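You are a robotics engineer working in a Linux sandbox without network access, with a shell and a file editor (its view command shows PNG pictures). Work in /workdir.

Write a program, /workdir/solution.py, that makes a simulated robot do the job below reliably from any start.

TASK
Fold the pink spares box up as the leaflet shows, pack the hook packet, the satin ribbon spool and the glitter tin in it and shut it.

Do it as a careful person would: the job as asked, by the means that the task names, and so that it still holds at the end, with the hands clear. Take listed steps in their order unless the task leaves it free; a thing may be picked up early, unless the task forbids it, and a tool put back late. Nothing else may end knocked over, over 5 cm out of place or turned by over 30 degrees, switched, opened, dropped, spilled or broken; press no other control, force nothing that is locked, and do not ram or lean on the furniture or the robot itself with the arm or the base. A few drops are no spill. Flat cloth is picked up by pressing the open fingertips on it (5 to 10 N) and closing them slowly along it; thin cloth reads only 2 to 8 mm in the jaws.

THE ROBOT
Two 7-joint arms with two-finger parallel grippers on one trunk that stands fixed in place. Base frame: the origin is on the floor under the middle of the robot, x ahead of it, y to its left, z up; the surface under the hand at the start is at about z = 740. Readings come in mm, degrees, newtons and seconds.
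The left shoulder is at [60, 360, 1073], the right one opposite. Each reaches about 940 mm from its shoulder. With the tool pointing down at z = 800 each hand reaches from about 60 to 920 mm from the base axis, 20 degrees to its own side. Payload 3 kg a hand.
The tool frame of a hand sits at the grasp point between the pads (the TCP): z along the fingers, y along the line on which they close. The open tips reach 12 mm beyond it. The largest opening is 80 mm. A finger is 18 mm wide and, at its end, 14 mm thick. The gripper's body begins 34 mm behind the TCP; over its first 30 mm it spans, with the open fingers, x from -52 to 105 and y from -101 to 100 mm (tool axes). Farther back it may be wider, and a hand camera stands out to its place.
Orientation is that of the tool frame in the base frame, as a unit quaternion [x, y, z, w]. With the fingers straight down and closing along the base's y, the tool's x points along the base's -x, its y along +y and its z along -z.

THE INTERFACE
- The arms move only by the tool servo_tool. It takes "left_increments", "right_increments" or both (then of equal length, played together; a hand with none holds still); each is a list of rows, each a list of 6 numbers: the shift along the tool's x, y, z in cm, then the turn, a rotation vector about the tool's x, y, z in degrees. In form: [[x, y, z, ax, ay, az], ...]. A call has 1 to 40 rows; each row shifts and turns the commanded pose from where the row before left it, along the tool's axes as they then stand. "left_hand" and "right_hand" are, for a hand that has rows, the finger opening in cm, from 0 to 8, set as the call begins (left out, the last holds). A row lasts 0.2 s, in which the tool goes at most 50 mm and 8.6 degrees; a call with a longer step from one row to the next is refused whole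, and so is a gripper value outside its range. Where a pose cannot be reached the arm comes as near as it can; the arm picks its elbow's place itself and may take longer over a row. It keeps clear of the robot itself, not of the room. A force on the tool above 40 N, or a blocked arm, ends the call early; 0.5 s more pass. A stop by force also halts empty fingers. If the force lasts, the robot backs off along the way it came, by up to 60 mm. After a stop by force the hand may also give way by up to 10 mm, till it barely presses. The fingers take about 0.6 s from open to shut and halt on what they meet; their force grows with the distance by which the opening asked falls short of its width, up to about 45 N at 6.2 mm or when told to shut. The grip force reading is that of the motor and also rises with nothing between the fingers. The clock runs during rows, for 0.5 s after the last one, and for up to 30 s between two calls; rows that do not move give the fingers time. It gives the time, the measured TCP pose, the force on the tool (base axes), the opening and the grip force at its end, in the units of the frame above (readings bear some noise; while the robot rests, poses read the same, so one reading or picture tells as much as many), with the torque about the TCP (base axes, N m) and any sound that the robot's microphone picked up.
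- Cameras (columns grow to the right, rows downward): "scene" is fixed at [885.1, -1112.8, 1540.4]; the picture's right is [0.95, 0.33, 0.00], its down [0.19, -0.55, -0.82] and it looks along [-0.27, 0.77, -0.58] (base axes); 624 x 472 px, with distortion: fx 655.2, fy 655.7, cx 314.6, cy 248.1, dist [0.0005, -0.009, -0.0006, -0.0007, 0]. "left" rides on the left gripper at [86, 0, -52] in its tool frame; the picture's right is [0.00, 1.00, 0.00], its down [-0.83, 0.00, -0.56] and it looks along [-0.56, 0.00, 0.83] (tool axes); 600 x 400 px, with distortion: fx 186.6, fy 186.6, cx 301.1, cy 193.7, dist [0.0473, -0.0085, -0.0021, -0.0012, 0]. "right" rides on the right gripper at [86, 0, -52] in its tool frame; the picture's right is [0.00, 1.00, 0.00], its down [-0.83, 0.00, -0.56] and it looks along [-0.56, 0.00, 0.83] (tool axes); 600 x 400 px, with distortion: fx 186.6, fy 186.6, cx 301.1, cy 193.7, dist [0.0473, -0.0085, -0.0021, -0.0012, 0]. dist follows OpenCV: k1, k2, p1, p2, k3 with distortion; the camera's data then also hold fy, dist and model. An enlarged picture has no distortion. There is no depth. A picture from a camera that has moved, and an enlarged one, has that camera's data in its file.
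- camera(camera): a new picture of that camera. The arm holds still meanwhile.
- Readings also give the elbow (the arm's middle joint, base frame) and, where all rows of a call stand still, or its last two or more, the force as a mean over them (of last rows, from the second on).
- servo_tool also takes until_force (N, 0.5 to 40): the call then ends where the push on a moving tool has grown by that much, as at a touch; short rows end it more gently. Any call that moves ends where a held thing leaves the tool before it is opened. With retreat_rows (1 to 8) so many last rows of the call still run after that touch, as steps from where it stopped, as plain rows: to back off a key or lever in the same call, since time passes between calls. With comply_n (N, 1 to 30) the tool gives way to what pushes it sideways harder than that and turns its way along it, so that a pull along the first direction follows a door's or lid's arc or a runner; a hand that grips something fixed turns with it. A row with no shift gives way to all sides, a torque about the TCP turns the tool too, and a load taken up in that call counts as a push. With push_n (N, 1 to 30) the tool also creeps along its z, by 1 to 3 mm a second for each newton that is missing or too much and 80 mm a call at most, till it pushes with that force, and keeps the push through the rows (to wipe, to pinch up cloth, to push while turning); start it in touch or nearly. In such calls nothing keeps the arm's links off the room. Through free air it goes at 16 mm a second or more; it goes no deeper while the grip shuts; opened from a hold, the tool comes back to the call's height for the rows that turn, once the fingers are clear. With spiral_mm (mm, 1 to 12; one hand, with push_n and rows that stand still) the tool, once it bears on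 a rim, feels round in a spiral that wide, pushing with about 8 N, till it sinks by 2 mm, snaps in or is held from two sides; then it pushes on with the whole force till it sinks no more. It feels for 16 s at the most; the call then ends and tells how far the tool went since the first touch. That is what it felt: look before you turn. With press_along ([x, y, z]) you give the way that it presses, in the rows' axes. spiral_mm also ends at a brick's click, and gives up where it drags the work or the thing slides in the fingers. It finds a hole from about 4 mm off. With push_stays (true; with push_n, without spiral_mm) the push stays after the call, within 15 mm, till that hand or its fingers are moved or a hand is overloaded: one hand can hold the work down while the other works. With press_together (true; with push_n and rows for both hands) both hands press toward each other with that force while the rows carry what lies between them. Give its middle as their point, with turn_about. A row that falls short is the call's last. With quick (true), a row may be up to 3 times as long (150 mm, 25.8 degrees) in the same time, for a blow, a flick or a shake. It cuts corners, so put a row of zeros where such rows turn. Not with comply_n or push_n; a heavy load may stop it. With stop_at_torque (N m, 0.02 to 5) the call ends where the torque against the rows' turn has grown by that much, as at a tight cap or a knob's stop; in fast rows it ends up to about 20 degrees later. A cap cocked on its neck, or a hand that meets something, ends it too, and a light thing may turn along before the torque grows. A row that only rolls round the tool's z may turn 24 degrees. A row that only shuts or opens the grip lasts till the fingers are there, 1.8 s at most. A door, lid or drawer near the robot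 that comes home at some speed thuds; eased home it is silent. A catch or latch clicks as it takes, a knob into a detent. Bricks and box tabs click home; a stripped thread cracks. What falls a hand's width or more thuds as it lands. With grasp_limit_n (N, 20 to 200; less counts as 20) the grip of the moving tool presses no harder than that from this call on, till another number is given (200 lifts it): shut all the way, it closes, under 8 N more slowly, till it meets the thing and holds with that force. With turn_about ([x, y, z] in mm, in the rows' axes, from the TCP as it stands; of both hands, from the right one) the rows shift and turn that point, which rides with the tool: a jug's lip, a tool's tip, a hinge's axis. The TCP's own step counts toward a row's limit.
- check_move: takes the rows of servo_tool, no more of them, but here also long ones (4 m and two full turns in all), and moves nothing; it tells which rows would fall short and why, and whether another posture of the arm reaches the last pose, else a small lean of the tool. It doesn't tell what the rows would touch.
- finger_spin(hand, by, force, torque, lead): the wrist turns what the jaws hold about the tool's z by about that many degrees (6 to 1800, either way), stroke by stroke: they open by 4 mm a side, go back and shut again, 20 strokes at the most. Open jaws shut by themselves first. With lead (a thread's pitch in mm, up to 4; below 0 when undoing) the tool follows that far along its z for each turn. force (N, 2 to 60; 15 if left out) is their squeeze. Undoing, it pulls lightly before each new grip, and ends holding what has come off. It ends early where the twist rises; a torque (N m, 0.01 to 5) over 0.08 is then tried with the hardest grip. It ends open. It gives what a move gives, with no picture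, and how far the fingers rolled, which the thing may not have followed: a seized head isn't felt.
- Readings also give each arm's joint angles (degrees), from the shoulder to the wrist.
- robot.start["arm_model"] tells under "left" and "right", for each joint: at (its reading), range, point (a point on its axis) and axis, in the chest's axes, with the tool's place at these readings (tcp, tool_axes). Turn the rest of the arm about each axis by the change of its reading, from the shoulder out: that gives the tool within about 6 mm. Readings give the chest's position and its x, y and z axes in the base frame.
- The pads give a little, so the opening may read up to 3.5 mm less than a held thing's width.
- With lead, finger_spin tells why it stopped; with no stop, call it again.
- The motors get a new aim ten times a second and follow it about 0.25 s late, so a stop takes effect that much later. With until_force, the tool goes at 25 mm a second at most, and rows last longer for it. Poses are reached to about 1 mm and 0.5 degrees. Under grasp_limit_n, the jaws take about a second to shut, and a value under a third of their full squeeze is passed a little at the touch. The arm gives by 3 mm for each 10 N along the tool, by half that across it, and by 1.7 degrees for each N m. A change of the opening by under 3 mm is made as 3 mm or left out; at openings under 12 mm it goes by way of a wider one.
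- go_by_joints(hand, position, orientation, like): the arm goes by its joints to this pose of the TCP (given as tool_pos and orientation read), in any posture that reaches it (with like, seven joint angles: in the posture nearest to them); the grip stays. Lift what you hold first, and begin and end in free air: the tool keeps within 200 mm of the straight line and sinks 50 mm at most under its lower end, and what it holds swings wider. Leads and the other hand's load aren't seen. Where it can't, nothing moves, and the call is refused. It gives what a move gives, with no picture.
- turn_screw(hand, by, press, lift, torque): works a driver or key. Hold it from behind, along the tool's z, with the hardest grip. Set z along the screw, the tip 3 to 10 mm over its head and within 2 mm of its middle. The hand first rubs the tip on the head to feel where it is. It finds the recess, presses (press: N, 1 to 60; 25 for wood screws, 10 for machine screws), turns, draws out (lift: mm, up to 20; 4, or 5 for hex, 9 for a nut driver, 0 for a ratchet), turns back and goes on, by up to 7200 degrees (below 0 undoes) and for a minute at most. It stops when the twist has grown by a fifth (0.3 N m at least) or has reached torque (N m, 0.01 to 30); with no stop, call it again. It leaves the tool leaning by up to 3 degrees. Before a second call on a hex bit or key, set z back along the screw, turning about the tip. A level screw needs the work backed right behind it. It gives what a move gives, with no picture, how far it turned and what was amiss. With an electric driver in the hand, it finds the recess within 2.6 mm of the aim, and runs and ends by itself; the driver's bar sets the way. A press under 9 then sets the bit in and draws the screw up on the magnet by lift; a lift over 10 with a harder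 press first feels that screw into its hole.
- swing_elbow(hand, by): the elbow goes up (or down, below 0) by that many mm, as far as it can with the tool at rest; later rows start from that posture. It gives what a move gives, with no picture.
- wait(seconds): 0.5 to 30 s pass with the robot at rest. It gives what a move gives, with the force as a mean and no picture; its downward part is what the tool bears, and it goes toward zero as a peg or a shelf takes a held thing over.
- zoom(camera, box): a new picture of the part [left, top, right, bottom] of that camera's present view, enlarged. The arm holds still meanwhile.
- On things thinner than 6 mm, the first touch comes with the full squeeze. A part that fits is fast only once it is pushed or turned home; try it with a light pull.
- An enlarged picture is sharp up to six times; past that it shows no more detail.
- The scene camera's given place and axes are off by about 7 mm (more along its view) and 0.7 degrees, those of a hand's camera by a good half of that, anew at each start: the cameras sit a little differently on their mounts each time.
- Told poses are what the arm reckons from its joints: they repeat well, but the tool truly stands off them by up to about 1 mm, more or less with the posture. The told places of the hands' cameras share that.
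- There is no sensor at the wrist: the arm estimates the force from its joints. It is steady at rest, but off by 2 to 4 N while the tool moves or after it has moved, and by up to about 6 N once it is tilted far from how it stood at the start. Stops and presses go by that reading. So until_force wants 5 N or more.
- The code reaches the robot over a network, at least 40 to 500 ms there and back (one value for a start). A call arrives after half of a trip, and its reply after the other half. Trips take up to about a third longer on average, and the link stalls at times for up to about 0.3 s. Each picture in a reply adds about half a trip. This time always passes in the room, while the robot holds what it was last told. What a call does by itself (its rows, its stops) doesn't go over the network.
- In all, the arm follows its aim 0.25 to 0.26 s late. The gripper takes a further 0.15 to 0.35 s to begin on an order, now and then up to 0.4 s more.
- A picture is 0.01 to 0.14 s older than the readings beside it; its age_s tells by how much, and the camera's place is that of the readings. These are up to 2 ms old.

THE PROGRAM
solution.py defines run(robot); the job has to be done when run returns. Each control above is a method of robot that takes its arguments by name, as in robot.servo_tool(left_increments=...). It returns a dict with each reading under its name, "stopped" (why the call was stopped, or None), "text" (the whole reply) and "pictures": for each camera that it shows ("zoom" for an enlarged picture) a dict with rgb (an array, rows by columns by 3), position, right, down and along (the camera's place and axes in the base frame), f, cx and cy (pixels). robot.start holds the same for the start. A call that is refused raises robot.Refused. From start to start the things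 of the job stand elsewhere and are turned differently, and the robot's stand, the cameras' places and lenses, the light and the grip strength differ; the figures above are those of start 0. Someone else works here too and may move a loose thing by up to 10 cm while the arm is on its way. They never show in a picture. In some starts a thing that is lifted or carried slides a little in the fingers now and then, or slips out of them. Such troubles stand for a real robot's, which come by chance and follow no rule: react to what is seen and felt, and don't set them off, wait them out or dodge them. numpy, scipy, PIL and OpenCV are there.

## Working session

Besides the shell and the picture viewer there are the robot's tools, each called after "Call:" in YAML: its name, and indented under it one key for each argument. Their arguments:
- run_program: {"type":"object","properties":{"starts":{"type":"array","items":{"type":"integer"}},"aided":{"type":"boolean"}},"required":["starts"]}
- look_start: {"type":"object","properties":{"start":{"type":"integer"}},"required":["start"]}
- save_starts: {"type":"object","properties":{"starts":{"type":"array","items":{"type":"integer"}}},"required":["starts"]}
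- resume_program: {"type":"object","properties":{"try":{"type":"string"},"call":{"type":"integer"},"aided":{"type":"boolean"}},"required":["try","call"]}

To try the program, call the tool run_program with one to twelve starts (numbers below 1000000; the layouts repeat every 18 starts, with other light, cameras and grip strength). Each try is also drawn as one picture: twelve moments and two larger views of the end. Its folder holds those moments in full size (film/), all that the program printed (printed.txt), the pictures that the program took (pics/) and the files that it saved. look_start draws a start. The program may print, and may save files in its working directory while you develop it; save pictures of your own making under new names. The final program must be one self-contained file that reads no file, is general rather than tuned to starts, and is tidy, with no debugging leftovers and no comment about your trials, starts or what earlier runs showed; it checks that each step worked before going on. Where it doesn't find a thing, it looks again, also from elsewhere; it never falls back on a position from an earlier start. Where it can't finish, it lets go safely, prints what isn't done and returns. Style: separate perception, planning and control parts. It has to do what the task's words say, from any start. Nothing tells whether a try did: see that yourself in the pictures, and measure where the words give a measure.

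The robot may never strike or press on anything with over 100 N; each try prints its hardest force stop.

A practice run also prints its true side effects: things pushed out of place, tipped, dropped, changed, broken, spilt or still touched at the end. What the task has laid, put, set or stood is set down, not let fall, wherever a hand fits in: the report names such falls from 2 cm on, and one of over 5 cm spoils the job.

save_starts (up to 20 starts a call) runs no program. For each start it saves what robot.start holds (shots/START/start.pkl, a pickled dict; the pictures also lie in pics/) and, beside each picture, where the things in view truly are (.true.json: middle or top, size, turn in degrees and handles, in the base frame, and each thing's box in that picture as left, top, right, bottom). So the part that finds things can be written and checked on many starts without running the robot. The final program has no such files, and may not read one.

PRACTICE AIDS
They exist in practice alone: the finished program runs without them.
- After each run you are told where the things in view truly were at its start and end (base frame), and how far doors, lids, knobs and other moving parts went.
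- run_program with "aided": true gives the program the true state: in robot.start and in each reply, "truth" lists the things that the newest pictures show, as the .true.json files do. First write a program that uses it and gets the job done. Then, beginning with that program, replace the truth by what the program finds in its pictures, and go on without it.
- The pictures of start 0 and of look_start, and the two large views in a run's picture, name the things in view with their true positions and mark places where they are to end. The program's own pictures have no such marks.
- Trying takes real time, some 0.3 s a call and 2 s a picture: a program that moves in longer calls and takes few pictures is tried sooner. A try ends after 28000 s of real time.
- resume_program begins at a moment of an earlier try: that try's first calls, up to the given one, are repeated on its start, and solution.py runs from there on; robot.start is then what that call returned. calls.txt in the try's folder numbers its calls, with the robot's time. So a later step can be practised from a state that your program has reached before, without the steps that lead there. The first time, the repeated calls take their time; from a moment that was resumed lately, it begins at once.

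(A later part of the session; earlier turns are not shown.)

```bash
cd /workdir && cat src/a_geom.py
```

```text
"""Folds the pink mailer box, packs three things in it and shuts it (units: mm, degrees, N)."""
import itertools
from collections import namedtuple
from functools import partial

import cv2
import numpy as np
from scipy import ndimage
from scipy.spatial import ConvexHull, cKDTree
from scipy.spatial.transform import Rotation

# ======================================================================== geometry

X, Y, Z = np.eye(3)
HANDS = ('left', 'right')
TABLE_Z = 740.0
TIP = 12.2        # fingertips beyond the TCP
FINGER = 14.0     # thickness of a fingertip
HALF_PAD = 9.0    # half the width of a fingertip


def vec(*v):
    return np.array(v, float)


def unit(v):
    return np.asarray(v, float) / np.linalg.norm(v)


def rot(axis, degrees):
    return Rotation.from_rotvec(unit(axis) * np.radians(degrees)).as_matrix()


def heading(degrees):
    return rot(Z, degrees) @ X


def pointing_down(closing):
    """Tool orientation with the fingers straight down and closing along a level direction."""
    return np.column_stack([np.cross(closing, -Z), closing, -Z])


def leaned(R, toward, degrees):
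    """The orientation R with the wrist tipped toward a level direction."""
    return rot(np.cross(Z, toward), degrees) @ R


def other(hand):
    return 'right' if hand == 'left' else 'left'


def tool_pose(reading, hand):
    return vec(*reading[hand + '_tool_pos']), Rotation.from_quat(reading[hand + '_orientation']).as_matrix()


def between(a, b, step, turn):
    """Poses from a (left out) to b, no more than step and turn apart."""
    rv = Rotation.from_matrix(a[1].T @ b[1]).as_rotvec()
    n = max(1, int(np.ceil(max(np.linalg.norm(b[0] - a[0]) / step, np.degrees(np.linalg.norm(rv)) / turn) - 1e-6)))
    return [(a[0] + (b[0] - a[0]) * k / n, a[1] @ Rotation.from_rotvec(rv * k / n).as_matrix())
            for k in range(1, n + 1)]


class Unfinished(Exception):
    """The job cannot go on."""


# ======================================================================== the box
# Box frame: origin on the table under the middle of the base, y toward the lid.

CARD = 3.0
Panel = namedtuple('Panel', 'parent hinge out outline')


def _panels():
    def both(half):
        return half + [(-x, y) for x, y in reversed(half)]

    ear = [(88.5, 63.2), (135, 63.2), (135, 103), (125, 122), (88.5, 122)]
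    wing = [(82, 123), (98, 129), (110, 140), (119, 155), (124.5, 172), (124.5, 217), (82, 233)]
    table = [('base', None, (0, 0), (0, 1), both([(86.5, -66.5), (86.5, 66.5)])),
             ('front', 'base', (0, -66.5), (0, -1), both([(86, -66.5), (86, -118)])),
             ('top', 'front', (0, -118), (0, -1), both([(82, -118), (82, -125)])),
             ('inner', 'top', (0, -125), (0, -1), both([(82, -125), (81, -172)])),
             ('back', 'base', (0, 66.5), (0, 1), both([(86, 66.5), (86, 118)])),
             ('lid', 'back', (0, 118), (0, 1), both([(82, 118), (82, 241)])),
             ('flap', 'lid', (0, 241), (0, 1), both([(77, 241), (65.5, 283)]))]
    for s, tag in ((1, '+'), (-1, '-')):
        table += [('side' + tag, 'base', (s * 86.5, 0), (s, 0),
                   [(s * 86.5, -63.2), (s * 137, -63.2), (s * 137, 63.2), (s * 86.5, 63.2)]),
                  ('front ear' + tag, 'side' + tag, (s * 112, -63.2), (0, -1), [(s * x, -y) for x, y in ear]),
                  ('back ear' + tag, 'side' + tag, (s * 112, 63.2), (0, 1), [(s * x, y) for x, y in ear]),
                  ('wing' + tag, 'lid', (s * 82, 195), (s, 0), [(s * x, y) for x, y in wing])]
    return {name: Panel(parent, vec(*hinge, CARD / 2), vec(*out, 0), np.array([(x, y, CARD / 2) for x, y in outline]))
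            for name, parent, hinge, out, outline in table}


PANELS = _panels()
BORDERS = {name: ConvexHull(panel.outline[:, :2]).equations for name, panel in PANELS.items()}


def _edge_samples(outline, step=4.0):
    """Points along a panel's outline, and points a little way outside them."""
    points, beyond = [], []
    for a, b in zip(outline, np.roll(outline, -1, 0)):
        out = unit(np.cross(b - a, Z))
        out *= np.sign(out @ (a - outline.mean(0)))
        count = int(np.linalg.norm(b - a) / step)
        for share in (np.arange(count)[1:] / count if count > 2 else []):
            points.append(a + share * (b - a))
            beyond.append(out)
    return np.array(points), np.array(beyond)


EDGE_SAMPLES = {name: _edge_samples(panel.outline) for name, panel in PANELS.items()}


def panel_frames(angles):
    """For each panel the motion (R, t) that takes it from the flat blank to where these crease angles put it."""
    frames = {'base': (np.eye(3), np.zeros(3))}
    for name, panel in PANELS.items():
        if panel.parent:
            R, t = frames[panel.parent]
            axis = np.cross(panel.out, Z)
            fold = cv2.Rodrigues(axis * np.radians(angles.get(name, 0.0)))[0]
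            frames[name] = (R @ fold, t + R @ (panel.hinge - fold @ panel.hinge))
    return frames


def distance_to_card(points, angles):
    """Distance from points in the box frame to the nearest panel."""
    nearest = np.full(points.shape[:-1], np.inf)
    for name, (R, t) in panel_frames(angles).items():
        flat = (points - t) @ R
        beyond = (np.tensordot(BORDERS[name][:, :2], flat[..., :2], (1, -1)).T + BORDERS[name][:, 2]).T.max(0).clip(0)
        nearest = np.minimum(nearest, np.hypot(beyond, flat[..., 2] - CARD / 2) - CARD / 2)
    return nearest


class Box:
    """Where the box stands and how far its creases are folded."""

    def __init__(self, x, y, yaw, angles=None, z=TABLE_Z):
        self.origin, self.yaw, self.angles = vec(x, y, z), yaw, dict(angles or {})
        self.R = rot(Z, yaw)

    def to_world(self, points):
        return points @ self.R.T + self.origin

    def from_world(self, points):
        return (points - self.origin) @ self.R

    def place(self, pose):
        return self.to_world(pose[0]), self.R @ pose[1]

    def changed(self, angles=(), shift=np.zeros(3), turn=0.0):
        """The box with other crease angles, or after a shift (in its own frame) and a turn."""
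        x, y, z = self.to_world(shift)
        return Box(x, y, self.yaw + turn, {**self.angles, **dict(angles)}, z)

    def apart(self, other):
        """How far the corners of the base are from those of another place."""
        return np.linalg.norm(self.to_world(PANELS['base'].outline) - other.to_world(PANELS['base'].outline), axis=1).max()


# ======================================================================== the things and the room

PACKET, SPOOL, TIN = 'hook packet', 'satin ribbon spool', 'glitter tin'
SHAPES = {PACKET: (60, 38, 0), SPOOL: (50, 50, 25), TIN: (41, 41, 20.5)}        # length, width, corner radius
THING_HEIGHT = 18.0
LEAFLET = (420, 297)


class Thing:
    """One of the things to pack, by the middle of its underside and the heading of its length."""

    def __init__(self, name, foot, yaw=0.0):
        self.name, self.foot, self.yaw = name, foot, yaw

    def beyond_outline(self, points):
        length, width, corner = SHAPES[self.name]
        excess = np.abs((points[..., :2] - self.foot[:2]) @ rot(Z, self.yaw)[:2, :2]) - vec(length, width) / 2 + corner
        return np.linalg.norm(np.maximum(excess, 0), axis=-1) + np.minimum(excess.max(-1), 0) - corner

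    def distance(self, points):
        side, above = self.beyond_outline(points), points[..., 2] - self.foot[2] - THING_HEIGHT
        return np.hypot(np.maximum(side, 0), np.maximum(above, 0)) + np.minimum(np.maximum(side, above), 0)

    def near(self, other):
        return np.abs(other.beyond_outline(self.outline())).max() < 9

    def outline(self):
        length, width, corner = SHAPES[self.name]
        around = np.array([heading(angle) for angle in range(0, 360, 15)])
        reach = np.full(len(around), corner) if corner else 0.5 / np.abs(around[:, :2] / (length, width)).max(1)
        return self.foot + (around * reach[:, None]) @ rot(Z, self.yaw).T


class Block:
    """A cuboid in the room that the arms have to keep off."""

    def __init__(self, centre, axes, size):
        self.centre, self.axes, self.half = centre, axes, vec(*size) / 2

    def distance(self, points):
        excess = np.abs((points - self.centre) @ self.axes) - self.half
        return np.linalg.norm(np.maximum(excess, 0), axis=-1) + np.minimum(excess.max(-1), 0)


class Clutter:
    """Whatever else stands on the table, as a field of distances to points on it."""

    CORNER, CELL, CELLS = vec(150, -750, TABLE_Z), 5.0, np.array([210, 300, 36])

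    def __init__(self, points):
        points = points + np.clip(2 * (points[:, 2:] - TABLE_Z - 60), 0, 25) * Z        # the tips of thin things hardly show
        cells = np.round((points - self.CORNER) / self.CELL).astype(int)
        solid = np.zeros(self.CELLS, bool)
        solid[tuple(cells[((cells >= 0) & (cells < self.CELLS)).all(1)].T)] = True
        solid[-1, 0, 0] = True
        solid = np.logical_or.accumulate(solid[..., ::-1], 2)[..., ::-1]
        self.field = (ndimage.distance_transform_edt(~solid) * self.CELL).astype(np.float32)

    def distance(self, points):
        cells = np.round((points - self.CORNER) / self.CELL).astype(int)
        inside = np.clip(cells, 0, self.CELLS - 1)
        return self.field[tuple(np.moveaxis(inside, -1, 0))] + self.CELL * np.abs(cells - inside).max(-1)


class Room:
    """The obstacles, the things to pack and the part of the table that is known to be there."""

    def __init__(self, fixtures, table_points):
        self.fixtures, self.things = fixtures, {}
        self.borders = ConvexHull(table_points[:, :2]).equations

    def distance(self, points, but=None):
        things = [thing for name, thing in self.things.items() if name != but]
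        return np.min([obstacle.distance(points) for obstacle in self.fixtures + things], 0)

    def on_table(self, points):
        """How far points are inside the table's edge."""
        return -(points[..., :2] @ self.borders[:, :2].T + self.borders[:, 2]).max(-1)


# ======================================================================== the arms

def _hand_balls():
    """Balls (x, y, z, radius in the tool frame) that fill the hand and the link that carries it."""
    balls = [(0, y, 66, 20) for y in range(-81, 82, 18)] + [(0, y, 100, 27) for y in range(-75, 76, 25)]
    balls += [(-39, y, h, 14) for y in (-22, 0, 22) for h in (70, 86)]
    balls += [(96, 0, 77, 19), (70, 0, 90, 8), (48, 0, 100, 8), (0, -62, 163, 28), (0, 80, 140, 20)]
    balls += [(0, 0, h, 46) for h in (160, 195, 230, 265)]
    return np.array([(x, y, TIP - h, r) for x, y, h, r in balls], float)


HAND_BALLS = _hand_balls()
HAND_RADII = HAND_BALLS[:, 3]
FINGER_RADII = vec(11, 13, 11, 13, 9, 9)
FOREARM_BALLS = np.array([(0, -25, 52), (0, 20, 55), (0, 72, 53), (-55, 62, 52), (-115, 48, 54), (-175, 32, 58),
                          (-60, 0, 50), (-240, 5, 60), (-300, 0, 58)], float)     # along it, inward, radius
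ARM_RADII = np.concatenate([HAND_RADII, FOREARM_BALLS[:, 2], [72, 68, 68, 68]])


def finger_balls(opening):
    """Centres (tool frame) of the balls of FINGER_RADII: four for the shanks of the fingers, then two for their tips."""
    side, out, height = vec(1, 1, -1, -1, 1, -1), vec(8, 15, 8, 15, 7, 7), vec(21, 35, 21, 35, 9, 9)
    across = side * (np.asarray(opening)[..., None] / 2 + out)
    return across[..., None] * Y + (TIP - height)[:, None] * Z


class Arm:
    """Kinematics and bulk of one arm. The methods work on stacks of postures."""

    def __init__(self, start, hand):
        model = start['arm_model'][hand]
        chest, at = np.array(start['chest axes'], float).T, np.array(start['chest position'], float)
        self.zero = np.array(model['at'], float)
        self.low, self.high = np.array(model['range'], float).T
        self.axes = np.array([unit(chest @ a) for a in model['axis']])
        self.points = np.array(model['point'], float) @ chest.T + at
        self.tcp, self.tool = chest @ model['tcp'] + at, chest @ np.array(model['tool_axes'], float).T
        self.cross = np.array([np.cross(np.eye(3), a) for a in self.axes])
        self.shoulder = self.points[0]
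        self.inward = -np.sign(self.shoulder[1])

    def forward(self, q):
        """TCP, tool axes, and a point and the axis of each joint."""
        turn = np.radians(q - self.zero)[:, :, None, None]
        turns = np.eye(3) + np.sin(turn) * self.cross + (1 - np.cos(turn)) * (self.cross @ self.cross)
        R, t = np.tile(np.eye(3), (len(q), 1, 1)), np.zeros((len(q), 3))
        points, axes = [], []
        for i in range(7):
            points.append(R @ self.points[i] + t)
            axes.append(R @ self.axes[i])
            R = R @ turns[:, i]
            t = points[-1] - R @ self.points[i]
        return R @ self.tcp + t, R @ self.tool, np.stack(points, 1), np.stack(axes, 1)

    def inverse(self, p, R, q, steps, swivel=None):
        """Postures near q that reach the poses, and by how much they miss them."""
        for step in range(steps):
            tcp, tool, points, axes = self.forward(q)
            error = np.concatenate([(p - tcp) / 300, Rotation.from_matrix(R @ tool.transpose(0, 2, 1)).as_rotvec()], 1)
            Jt = np.concatenate([np.cross(axes, tcp[:, None] - points) / 300, axes], 2)
            J = Jt.transpose(0, 2, 1)
            dq = np.zeros(q.shape + (1,))
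            if swivel is not None and step < steps - 4:
                dq[:, 2, 0] = 0.6 * np.radians(swivel - q[:, 2])
            dq = (dq + Jt @ np.linalg.solve(J @ Jt + 1e-3 * np.eye(6), error[..., None] - J @ dq))[..., 0]
            dq *= np.minimum(1, 0.5 / (np.abs(dq).max(1, keepdims=True) + 1e-9))
            q = np.clip(q + np.degrees(dq), self.low, self.high)
        return q, 300 * np.linalg.norm(error, axis=1)

    def postures(self, p, R, swivel):
        """Elbow-up postures for the poses, with the last joint as near to the middle of its range as can be."""
        q = np.tile(vec(0, 20, 0, 120, 0, 45, 0), (len(p), 1))
        q[:, 0] = self.axes[0, 2] * np.degrees(np.arctan2(p[:, 1] - self.shoulder[1], p[:, 0] - self.shoulder[0]))
        _, tool, _, axes = self.forward(q)
        roll = np.degrees(np.arctan2((R[:, :, 0] * tool[:, :, 1]).sum(1), (R[:, :, 0] * tool[:, :, 0]).sum(1)))
        roll *= (axes[:, 6] * tool[:, :, 2]).sum(1)
        middle = (self.low[6] + self.high[6]) / 2
        q[:, 6] = np.clip((roll - middle + 180) % 360 - 180 + middle, self.low[6], self.high[6])
        return self.inverse(p, R, q, 22, swivel)

    def track(self, p, R, swivel):
        """The postures in which the servo would follow rows of poses, and its largest miss in each row."""
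        q, miss = self.postures(p[:, 0], R[:, 0], swivel)
        path = [q]
        for i in range(1, p.shape[1]):
            if np.abs(p[:, i] - p[:, i - 1]).max() + np.abs(R[:, i] - R[:, i - 1]).max() > 1e-6:
                far = np.abs(p[:, i] - p[:, i - 1]).max() > 25 or np.abs(R[:, i] - R[:, i - 1]).max() > 0.1
                q, error = self.inverse(p[:, i], R[:, i], q, 5 if far else 3)
                miss = np.maximum(miss, error)
            path.append(q)
        return np.stack(path, 1), miss

    def trip(self, start, end):
        """The tool's poses as the joints go evenly between postures, and the posture that the servo would end in."""
        tcp = self.forward(np.array([start, end]))[0]
        count = int(max(np.abs(end - start).max() / 12, np.linalg.norm(tcp[1] - tcp[0]) / 40)) + 2
        share = (1 - np.cos(np.linspace(0, np.pi, count + 1)[1:])) / 4 + np.linspace(0, 0.5, count + 1)[1:]
        p, R, _, _ = self.forward(start + share[:, None] * (end - start))
        q = start[None]
        for i in range(count):
            q = self.inverse(p[i:i + 1], R[i:i + 1], q, 3)[0]
        return list(zip(p, R)), q[0]

    def margin(self, q):
        """Degrees left to the nearest joint limit or to a stretched elbow."""
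        return np.minimum(np.minimum(q - self.low, self.high - q).min(-1), q[..., 3] - 32)

    def balls(self, q):
        """Centres of the balls of ARM_RADII."""
        tcp, tool, points, axes = self.forward(q)
        elbow, wrist = points[:, 3], points[:, 4]
        along = axes[:, 4] * np.sign(((wrist - elbow) * axes[:, 4]).sum(1))[:, None]
        links = [wrist + a * along + self.inward * b * axes[:, 5] for a, b, _ in FOREARM_BALLS]
        links += [elbow] + [self.shoulder + k * (points[:, 2] - self.shoulder) for k in (0.2, 0.5, 0.8)]
        hand = tcp[:, None] + HAND_BALLS[:, :3] @ tool.transpose(0, 2, 1)
        return np.concatenate([hand, np.stack(links, 1)], 1)


def gap_between(sweep, stands):
    """Least gap between the sweep of one arm and each of the stands of the other (stacks of ball centres)."""
    middle = sweep[0, 0]
    centres, radii = (sweep - middle).reshape(-1, 3).astype(np.float32), np.tile(ARM_RADII, len(sweep)).astype(np.float32)
    others = (stands - middle).reshape(-1, 3).astype(np.float32)
    squares = (centres ** 2).sum(1)[:, None] + (others ** 2).sum(1) - 2 * centres @ others.T
    gaps = (np.sqrt(np.abs(squares)) - radii[:, None]).min(0)
    return (gaps.reshape(stands.shape[:2]) - ARM_RADII).min(1)
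```

```bash
cd /workdir && cat src/b_see.py src/b_world.py
```

```text
# ======================================================================== perception: pictures

def ramp(value, low, high):
    return np.clip((value - low) / (high - low), 0, 1)


def sample(image, pixels):
    """Values of an image at a table of pixel positions; zero outside it."""
    pixels = pixels.astype(np.float32)
    return cv2.remap(image.astype(np.float32), pixels[..., 0], pixels[..., 1], cv2.INTER_LINEAR)


class View:
    """A picture freed of distortion, with the camera that took it and the parts that the robot does not hide."""

    def __init__(self, picture, mount, robot_balls):
        self.mount = mount          # how the camera is off its told place: shift and turn in its own axes
        self.told = vec(*picture['position']), np.column_stack([unit(picture[k]) for k in ('right', 'down', 'along')])
        self.K = np.array([[picture['f'], 0, picture['cx']], [0, picture.get('fy', picture['f']), picture['cy']], [0, 0, 1]])
        self.size = picture['rgb'].shape[1::-1]
        maps = cv2.initUndistortRectifyMap(self.K, np.array(picture.get('dist', np.zeros(5))), None, self.K, self.size, cv2.CV_32FC1)
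        self.rgb = cv2.remap(picture['rgb'].astype(np.float32), *maps, cv2.INTER_CUBIC, borderMode=cv2.BORDER_REPLICATE)
        inside = (maps[0] > 1) & (maps[0] < self.size[0] - 2) & (maps[1] > 1) & (maps[1] < self.size[1] - 2)
        self.clear = inside & ~self.hidden_by(*robot_balls)
        self.warm, self.blue, self.light = self.tints()
        self.pink = ramp(self.warm, 0.11, 0.2) * ramp(self.blue + 0.75 * self.warm, 0, 0.04) * ramp(self.warm - 2 * self.blue, -0.12, -0.04)

    def tints(self):
        """Red against green, blue against both, and brightness: logarithms that are zero for the grey of the table."""
        r, g, b = cv2.split(np.log(cv2.GaussianBlur(self.rgb, (0, 0), 0.7).clip(0) + 10))
        tints = np.array([r - g, b - (r + g) / 2, (r + g + b) / 3])
        rays = self.rays(np.mgrid[:self.size[0], :self.size[1]].T.astype(float))
        grey = self.clear & (np.hypot(tints[0], tints[1] + 0.05) < 0.15) & (tints[2] > 4.2) & (rays[..., 2] < -0.55 * np.linalg.norm(rays, axis=-1))
        return tints - (np.median(tints[:, grey], 1) if grey.sum() > 500 else vec(0, -0.05, 5))[:, None, None]

    def camera(self, mount=None):
        mount = self.mount if mount is None else mount
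        position, axes = self.told
        return position + axes @ mount[:3], axes @ cv2.Rodrigues(np.radians(mount[3:]))[0]

    def project(self, points, mount=None):
        position, axes = self.camera(mount)
        local = (points - position) @ axes @ self.K.T
        return local[..., :2] / np.maximum(local[..., 2:], 1e-3)

    def rays(self, pixels):
        return np.concatenate([pixels, np.ones_like(pixels[..., :1])], -1) @ np.linalg.inv(self.K).T @ self.camera()[1].T

    def on_level(self, pixels, z):
        position, rays = self.camera()[0], self.rays(pixels)
        return position + rays * ((z - position[2]) / rays[..., 2])[..., None]

    def level_to_pixels(self, z):
        """The homography from (x, y) at a height to the picture."""
        position, axes = self.camera()
        return self.K @ axes.T @ np.column_stack([X, Y, z * Z - position])

    def hidden_by(self, centres, radii):
        rays = self.rays(np.mgrid[1.5:self.size[0]:4, 1.5:self.size[1]:4].T)
        rays /= np.linalg.norm(rays, axis=-1, keepdims=True)
        toward = centres - self.camera()[0]
        distance = np.linalg.norm(toward, axis=1)
        apart = distance > radii + 14
        cosine = np.sqrt(1 - (radii[apart] / distance[apart]) ** 2)
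        hidden = (rays @ (toward[apart] / distance[apart, None]).T > cosine).any(-1)
        return cv2.resize(cv2.dilate(hidden.astype(np.uint8), np.ones((3, 3))), self.size, interpolation=cv2.INTER_NEAREST) > 0

    def fill(self, image, corners, value):
        """Paints a flat convex polygon, cut off just ahead of the camera."""
        position, axes = self.camera()
        depth = (corners - position) @ axes[:, 2] - 8
        kept = []
        for a, b, da, db in zip(corners, np.roll(corners, -1, 0), depth, np.roll(depth, -1)):
            kept += [a] * int(da > 0) + ([a + (b - a) * da / (da - db)] if da * db < 0 else [])
        if len(kept) > 2:
            cv2.fillConvexPoly(image, np.round(self.project(np.array(kept)) * 16).astype(np.int32), value, shift=4)


class Plan:
    """A top view of a square piece of a level."""

    def __init__(self, middle, half, cell):
        self.corner, self.cell, self.count = middle[:2] - half, cell, int(2 * half / cell) + 1

    def warp(self, view, image, z):
        to_level = np.array([[self.cell, 0, self.corner[0]], [0, self.cell, self.corner[1]], [0, 0, 1]])
        homography = view.level_to_pixels(z) @ to_level
        ahead = np.mgrid[:self.count, :self.count].T @ homography[2, :2] + homography[2, 2] > 1
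        top = cv2.warpPerspective(image.astype(np.float32), homography, (self.count,) * 2, flags=cv2.INTER_LINEAR | cv2.WARP_INVERSE_MAP)
        return (top.T * ahead.T).T

    def place(self, column, row):
        return self.corner + self.cell * vec(column, row)


# ======================================================================== perception: the box

Edges = namedtuple('Edges', 'names points pixels normals')      # points as on the flat blank, and where they are seen


def world_frames(box):
    return {name: (box.R @ R, box.to_world(t)) for name, (R, t) in panel_frames(box.angles).items()}


def facing(view, frame):
    """The offset from a panel's middle plane to the face that the camera sees."""
    R, t = frame
    return CARD / 2 * Z * np.sign((view.camera()[0] - t) @ R[:, 2] - CARD / 2)


def draw(view, box):
    """The box as the camera would see it: each panel's number, and 0 beside it."""
    labels = np.zeros(view.size[::-1], np.uint8)
    frames = world_frames(box)
    corners = {name: (PANELS[name].outline + facing(view, frames[name])) @ R.T + t for name, (R, t) in frames.items()}
    for name in sorted(corners, key=lambda name: corners[name][:, 2].mean()):
        view.fill(labels, corners[name], list(PANELS).index(name) + 1)
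    return labels


def find_edges(view, box, reach):
    """Pairs points of the box's outline with the nearest border of pink in the picture."""
    labels, frames = draw(view, box), world_frames(box)
    names, points, placed, beyond = [], [], [], []
    for name, (R, t) in frames.items():
        flat = EDGE_SAMPLES[name][0] + facing(view, frames[name])
        names += [name] * len(flat)
        points.append(flat)
        placed.append(flat @ R.T + t)
        beyond.append(np.stack([EDGE_SAMPLES[name][1] @ R.T, np.cross(EDGE_SAMPLES[name][1], Z) @ R.T], 1))
    names, points, placed, beyond = np.array(names), np.concatenate(points), np.concatenate(placed), np.concatenate(beyond)
    pixels = view.project(placed)
    outward, along = (view.project(placed + 0.5 * beyond[:, i]) - pixels for i in (0, 1))
    normals = along[:, ::-1] * (1, -1) / (np.linalg.norm(along, axis=1, keepdims=True) + 1e-9)
    normals *= np.sign((normals * outward).sum(1))[:, None]

    def across(image, offsets):
        return sample(image, pixels[:, None] + offsets[:, None] * normals[:, None])

    on_outline = (across(labels > 0, vec(-2.5, -4)).min(1) > 0.9) & (across(labels > 0, vec(2.5, 4, 6)).max(1) < 0.1)
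    offsets = np.arange(-reach - 4, reach + 4.1, 0.5)
    red, pink, clear = (across(image, offsets) for image in (view.warm, view.pink, view.clear))
    fall = red[:, 6:-10] - red[:, 10:-6]
    border = (pink[:, 2:-14] > 0.6) & (pink[:, :-16] > 0.6) & (pink[:, 14:-2] < 0.45) & (pink[:, 16:] < 0.45) & (clear[:, :-16] * clear[:, 16:] > 0.99)
    best = np.argmax(fall * border / (1 + (offsets[8:-8] / reach) ** 2), 1)
    rows = np.arange(len(best))
    window = np.clip(best[:, None] + np.arange(-4, 5), 0, fall.shape[1] - 1)
    weight = np.maximum(fall[rows[:, None], window] - 0.4 * fall[rows, best, None], 1e-6)
    shift = (weight * offsets[8:-8][window]).sum(1) / weight.sum(1)
    found = on_outline & border[rows, best]
    return Edges(names[found], points[found], (pixels + shift[:, None] * normals)[found], normals[found])


def fit_box(views, box, loose=(), calibrate=False, reaches=(10, 5, 3)):
    """Fits the box's place, its loose creases and, if asked, the cameras' mounts to pictures."""
    mounts = list({id(view.mount): view.mount for view in views}.values()) if calibrate else []
    guess = np.concatenate([box.origin, [box.yaw], [box.angles.get(name, 0) for name in loose], *[0 * m for m in mounts]])
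    spread = np.concatenate([[25, 25, 0.02, 8], [6] * len(loose), *[[5, 5, 6, 0.6, 0.6, 0.6]] * len(mounts)])
    values = np.concatenate([guess[:4 + len(loose)], *mounts])

    def unpack(values):
        fitted = Box(*values[:2], values[3], {**box.angles, **dict(zip(loose, values[4:]))}, values[2])
        return fitted, {id(mount): m for mount, m in zip(mounts, values[4 + len(loose):].reshape(-1, 6))}

    def misses(values, matches):
        fitted, offsets = unpack(values)
        frames, errors = world_frames(fitted), []
        for view, edges in zip(views, matches):
            placed = np.empty_like(edges.points)
            for name in set(edges.names):
                placed[edges.names == name] = edges.points[edges.names == name] @ frames[name][0].T + frames[name][1]
            errors.append(((view.project(placed, offsets.get(id(view.mount))) - edges.pixels) * edges.normals).sum(1))
        return np.concatenate(errors)

    for reach in reaches:
        matches = [find_edges(view, unpack(values)[0], reach) for view in views]
        for _ in range(3):
            error = misses(values, matches)
            slopes = np.array([misses(values + 0.05 * step, matches) - error for step in np.eye(len(values))]) / 0.05
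            weight = 0.2 / (1 + (error / (0.22 * reach)) ** 2)
            stiffness = (slopes * weight) @ slopes.T + np.diag(spread ** -2)
            values = values - np.linalg.solve(stiffness, (slopes * weight) @ error + (values - guess) / spread ** 2)
        for mount in mounts:
            mount[:] = unpack(values)[1][id(mount)]
    return unpack(values)[0], np.sqrt(np.diag(np.linalg.inv(stiffness)))[:4 + len(loose)], misses(values, matches)


def search_box(views, box, reach, turns):
    """The place of the box that explains the pink in the pictures best, from a search over the table."""
    cell, half = 4.0, 330
    plan, z = Plan(box.origin, reach + half, cell), box.origin[2] + CARD
    scores = np.zeros((len(turns), plan.count, plan.count))
    for view in views:
        eye = view.camera()[0]
        evidence = plan.warp(view, (2 * view.pink - 1) * view.clear, z)
        for i, turn in enumerate(turns):
            shape = np.zeros((2 * int(half / cell) + 1,) * 2, np.uint8)
            for name, (R, t) in world_frames(Box(*box.origin[:2], box.yaw + turn, box.angles, box.origin[2])).items():
                corners = PANELS[name].outline @ R.T + t
                cast = eye + (corners - eye) * ((eye[2] - z) / np.maximum(eye[2] - corners[:, 2:], 30))
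                cv2.fillConvexPoly(shape, np.round((cast - box.origin)[:, :2] / cell + int(half / cell)).astype(np.int32), 1)
            scores[i] += cv2.filter2D(evidence, -1, 2.0 * shape - cv2.dilate(shape, np.ones((9, 9))), borderType=cv2.BORDER_CONSTANT)
    edge = int(half / cell)
    scores = scores[:, edge:-edge, edge:-edge]
    i, row, column = np.unravel_index(scores.argmax(), scores.shape)
    return Box(*plan.place(column + edge, row + edge), box.yaw + turns[i], box.angles, box.origin[2])


def mismatch(view, box):
    """The share of the box's picture that is not pink, or of its surroundings that is."""
    shape = (draw(view, box) > 0).astype(np.uint8)
    near = (cv2.dilate(shape, np.ones((21, 21))) > 0) & view.clear
    return np.abs(shape - view.pink)[near].sum() / max(near.sum(), 1) if near.sum() > 2000 else 1.0


def misfit(views, box):
    return np.mean([mismatch(view, box) for view in views])


def follow_box(views, box, creases):
    """The box as the pictures show it, starting from how it is expected to be."""
    box = fit_box(views, box, reaches=(8, 4))[0]
    for name in creases[:1]:
        box = min((box.changed({name: angle}) for angle in [box.angles[name], *range(0, 120, 4)]), key=lambda box: misfit(views, box))
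    if misfit(views, box) > 0.09:
        moved = fit_box(views, search_box(views, box, 130, np.arange(-40, 41, 5.0)))[0]
        box = min(box, moved, key=lambda box: misfit(views, box))
    return fit_box(views, box, creases, reaches=(4, 3))[0]


# ======================================================================== perception: the room

def stereo_points(views):
    """Points of the room on which the first picture and the others of the same camera agree."""
    first, (position, axes) = views[0], views[0].camera()
    detail = [np.log(cv2.GaussianBlur(view.rgb, (0, 0), 0.8).clip(0) + 25) for view in views]
    nearness = np.linspace(1 / 1600, 1 / 150, 130)
    costs = np.empty((len(nearness),) + first.clear.shape, np.float32)
    for i, near in enumerate(nearness):
        total, count = 0, 0
        for view, image in zip(views[1:], detail[1:]):
            there, turned = view.camera()
            homography = view.K @ turned.T @ (axes + near * np.outer(position - there, Z)) @ np.linalg.inv(first.K)
            both = cv2.warpPerspective(np.dstack([image, view.clear.astype(np.float32)]), homography, first.size,
                                       flags=cv2.INTER_LINEAR | cv2.WARP_INVERSE_MAP)
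            difference = cv2.transform(both[..., :3] - detail[0], np.full((1, 3), 1 / 3))
            mean = cv2.blur(difference, (5, 5))
            seen = cv2.erode(both[..., 3], np.ones((5, 5))) > 0.99
            total, count = total + seen * (cv2.blur(difference ** 2, (5, 5)) - 0.9 * mean ** 2), count + seen
        costs[i] = np.where(count >= 2, total / np.maximum(count, 1), 1)
    best = costs.argmin(0).clip(1, len(nearness) - 2)
    before, least, after = (np.take_along_axis(costs, best[None] + k, 0)[0] for k in (-1, 0, 1))
    rival = np.where(np.abs(np.arange(len(nearness))[:, None, None] - best) > 4, costs, 1).min(0)
    sure = (rival > 3 * least + 4e-4) & (np.maximum(before, after) < 1) & (costs[0] < 1) & (cv2.erode(first.clear.astype(np.uint8), np.ones((5, 5))) > 0)
    step = best + 0.5 * (before - after) / np.maximum(before + after - 2 * least, 1e-9)
    rows, columns = np.nonzero(sure)
    depth = 1 / np.interp(step[sure], np.arange(len(nearness)), nearness)
    return position + first.rays(np.column_stack([columns, rows]).astype(float)) * depth[:, None]


def confirmed(clouds):
    """The points of each cloud that lie close to several points of the others."""
    kept = []
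    for i, cloud in enumerate(clouds):
        others = cKDTree(np.concatenate(clouds[:i] + clouds[i + 1:]))
        kept.append(cloud[others.query(cloud, k=[4], distance_upper_bound=7)[0][:, 0] < 7])
    return np.concatenate(kept)


def find_leaflet(points):
    """The leaflet on its stand and the wall at its back, from the largest sloping plane among the points."""
    points = points[(points[:, 2] > TABLE_Z + 12) & (points[:, 2] < TABLE_Z + 300) & (np.abs(points[:, :2] - (700, 0)) < 700).all(1)]
    high = points[points[:, 2] > TABLE_Z + 100]
    if len(high) < 200:
        return []
    trios = high[np.random.default_rng(0).integers(len(high), size=(400, 3))]
    normals = np.cross(trios[:, 1] - trios[:, 0], trios[:, 2] - trios[:, 0])
    normals /= np.linalg.norm(normals, axis=1, keepdims=True) + 1e-9
    support = (np.abs(points[::8] @ normals.T - (trios[:, 0] * normals).sum(1)) < 6).sum(0) * (np.abs(np.abs(normals[:, 2]) - 0.45) < 0.25)
    middle, normal = trios[support.argmax(), 0], normals[support.argmax()]
    for _ in range(3):
        sheet = points[np.abs((points - middle) @ normal) < 8]
        sheet = sheet[np.linalg.norm(sheet - np.median(sheet, 0), axis=1) < 400]
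        middle, normal = sheet.mean(0), np.linalg.eigh(np.cov(sheet.T))[1][:, 0]
    normal = normal * np.sign(normal[2])
    along = unit(np.cross(Z, normal))
    up = np.cross(normal, along)
    low, high = np.percentile((sheet - middle) @ along, (0.3, 99.7))
    width = max(high - low, 2 * LEAFLET[0] - (high - low))
    foot = middle + along * (low + high) / 2 + up * (TABLE_Z - middle[2]) / up[2]
    level = np.column_stack([along, np.cross(Z, along), Z])
    return [Block(foot + up * LEAFLET[1] / 2, np.column_stack([along, up, normal]), (width, LEAFLET[1], 6)),
            Block(foot + up * LEAFLET[1] + level @ vec(0, 260, 0), level, (3000, 400, 2000))]


def furnish(points, box, things):
    """The room as the points show it."""
    height, fixtures = points[:, 2] - TABLE_Z, find_leaflet(points)
    apart = distance_to_card(box.from_world(points) * (1, 1, 0), box.angles) > 12
    near = apart & (np.abs(points[:, :2] - (700, 0)) < 600).all(1)
    standing = near & (height > 9) & (height < 150)
    for known in fixtures + list(things.values()):
        standing &= known.distance(points) > 16
    room = Room(fixtures + [Clutter(points[standing])],
                np.concatenate([points[near & (np.abs(height) < 6)], box.to_world(PANELS['base'].outline * 1.2)]))
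    room.things = things
    return room


# ======================================================================== perception: the things

def colour_of(view, name):
    """How well each pixel matches the colour of a thing; the tin is only a little bluer than the table."""
    if name == TIN:
        grey = ramp(np.abs(view.warm + 0.015), 0.085, 0.055) * ramp(view.blue, 0.17, 0.13) * ramp(view.light, -0.85, -0.65)
        return np.clip(view.blue / 0.06, -0.5, 1.2) * grey
    if name == SPOOL:
        match = ramp(view.blue, 0.13, 0.24) * ramp(view.warm, 0, 0.06)
    else:
        match = ramp(view.warm, -0.12, -0.26) * ramp(view.blue, 0, 0.06)
    return np.maximum(match, ndimage.binary_fill_holes(match > 0.5) & (match <= 0.5))


def find_thing(views, name, middle, half, cell, free):
    """The likeliest place of a thing on the level of a point and around it, and how good the match is (0 to 1)."""
    plan, z = Plan(middle, half + 48, cell), middle[2]
    spots = np.concatenate([plan.corner + cell * np.mgrid[:plan.count, :plan.count].T, np.full((plan.count, plan.count, 1), z)], -1)
    total, weights = 0, 1e-3
    for view in views:
        levels = [z + THING_HEIGHT] + [z] * (name != TIN)
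        colour, clear = (np.min([plan.warp(view, image, level) for level in levels], 0) for image in (colour_of(view, name), view.clear))
        weight = clear * (300 / np.linalg.norm(spots - view.camera()[0], axis=-1)) ** 3
        total, weights = total + weight * colour, weights + weight
    evidence = (total / weights).astype(np.float32)
    yaws = np.arange(0, 180, 3.0) if name == PACKET else [0.0]
    around = cell * (np.mgrid[:2 * int(48 / cell) + 1, :2 * int(48 / cell) + 1].T - int(48 / cell))
    scores = []
    for yaw in yaws:
        beyond = Thing(name, np.zeros(3), yaw).beyond_outline(around)
        inside = ramp(beyond, cell / 2, -cell / 2)
        ring = ramp(beyond, 12, 8) - inside
        scores.append(cv2.filter2D(evidence, -1, inside / inside.sum() - ring / ring.sum(), borderType=cv2.BORDER_CONSTANT))
    scores = np.array(scores) * (free(spots) & (np.abs(spots - middle).max(-1) <= half))
    i, row, column = np.unravel_index(scores.argmax(), scores.shape)
    return Thing(name, spots[row, column], yaws[i]), scores.max()
```

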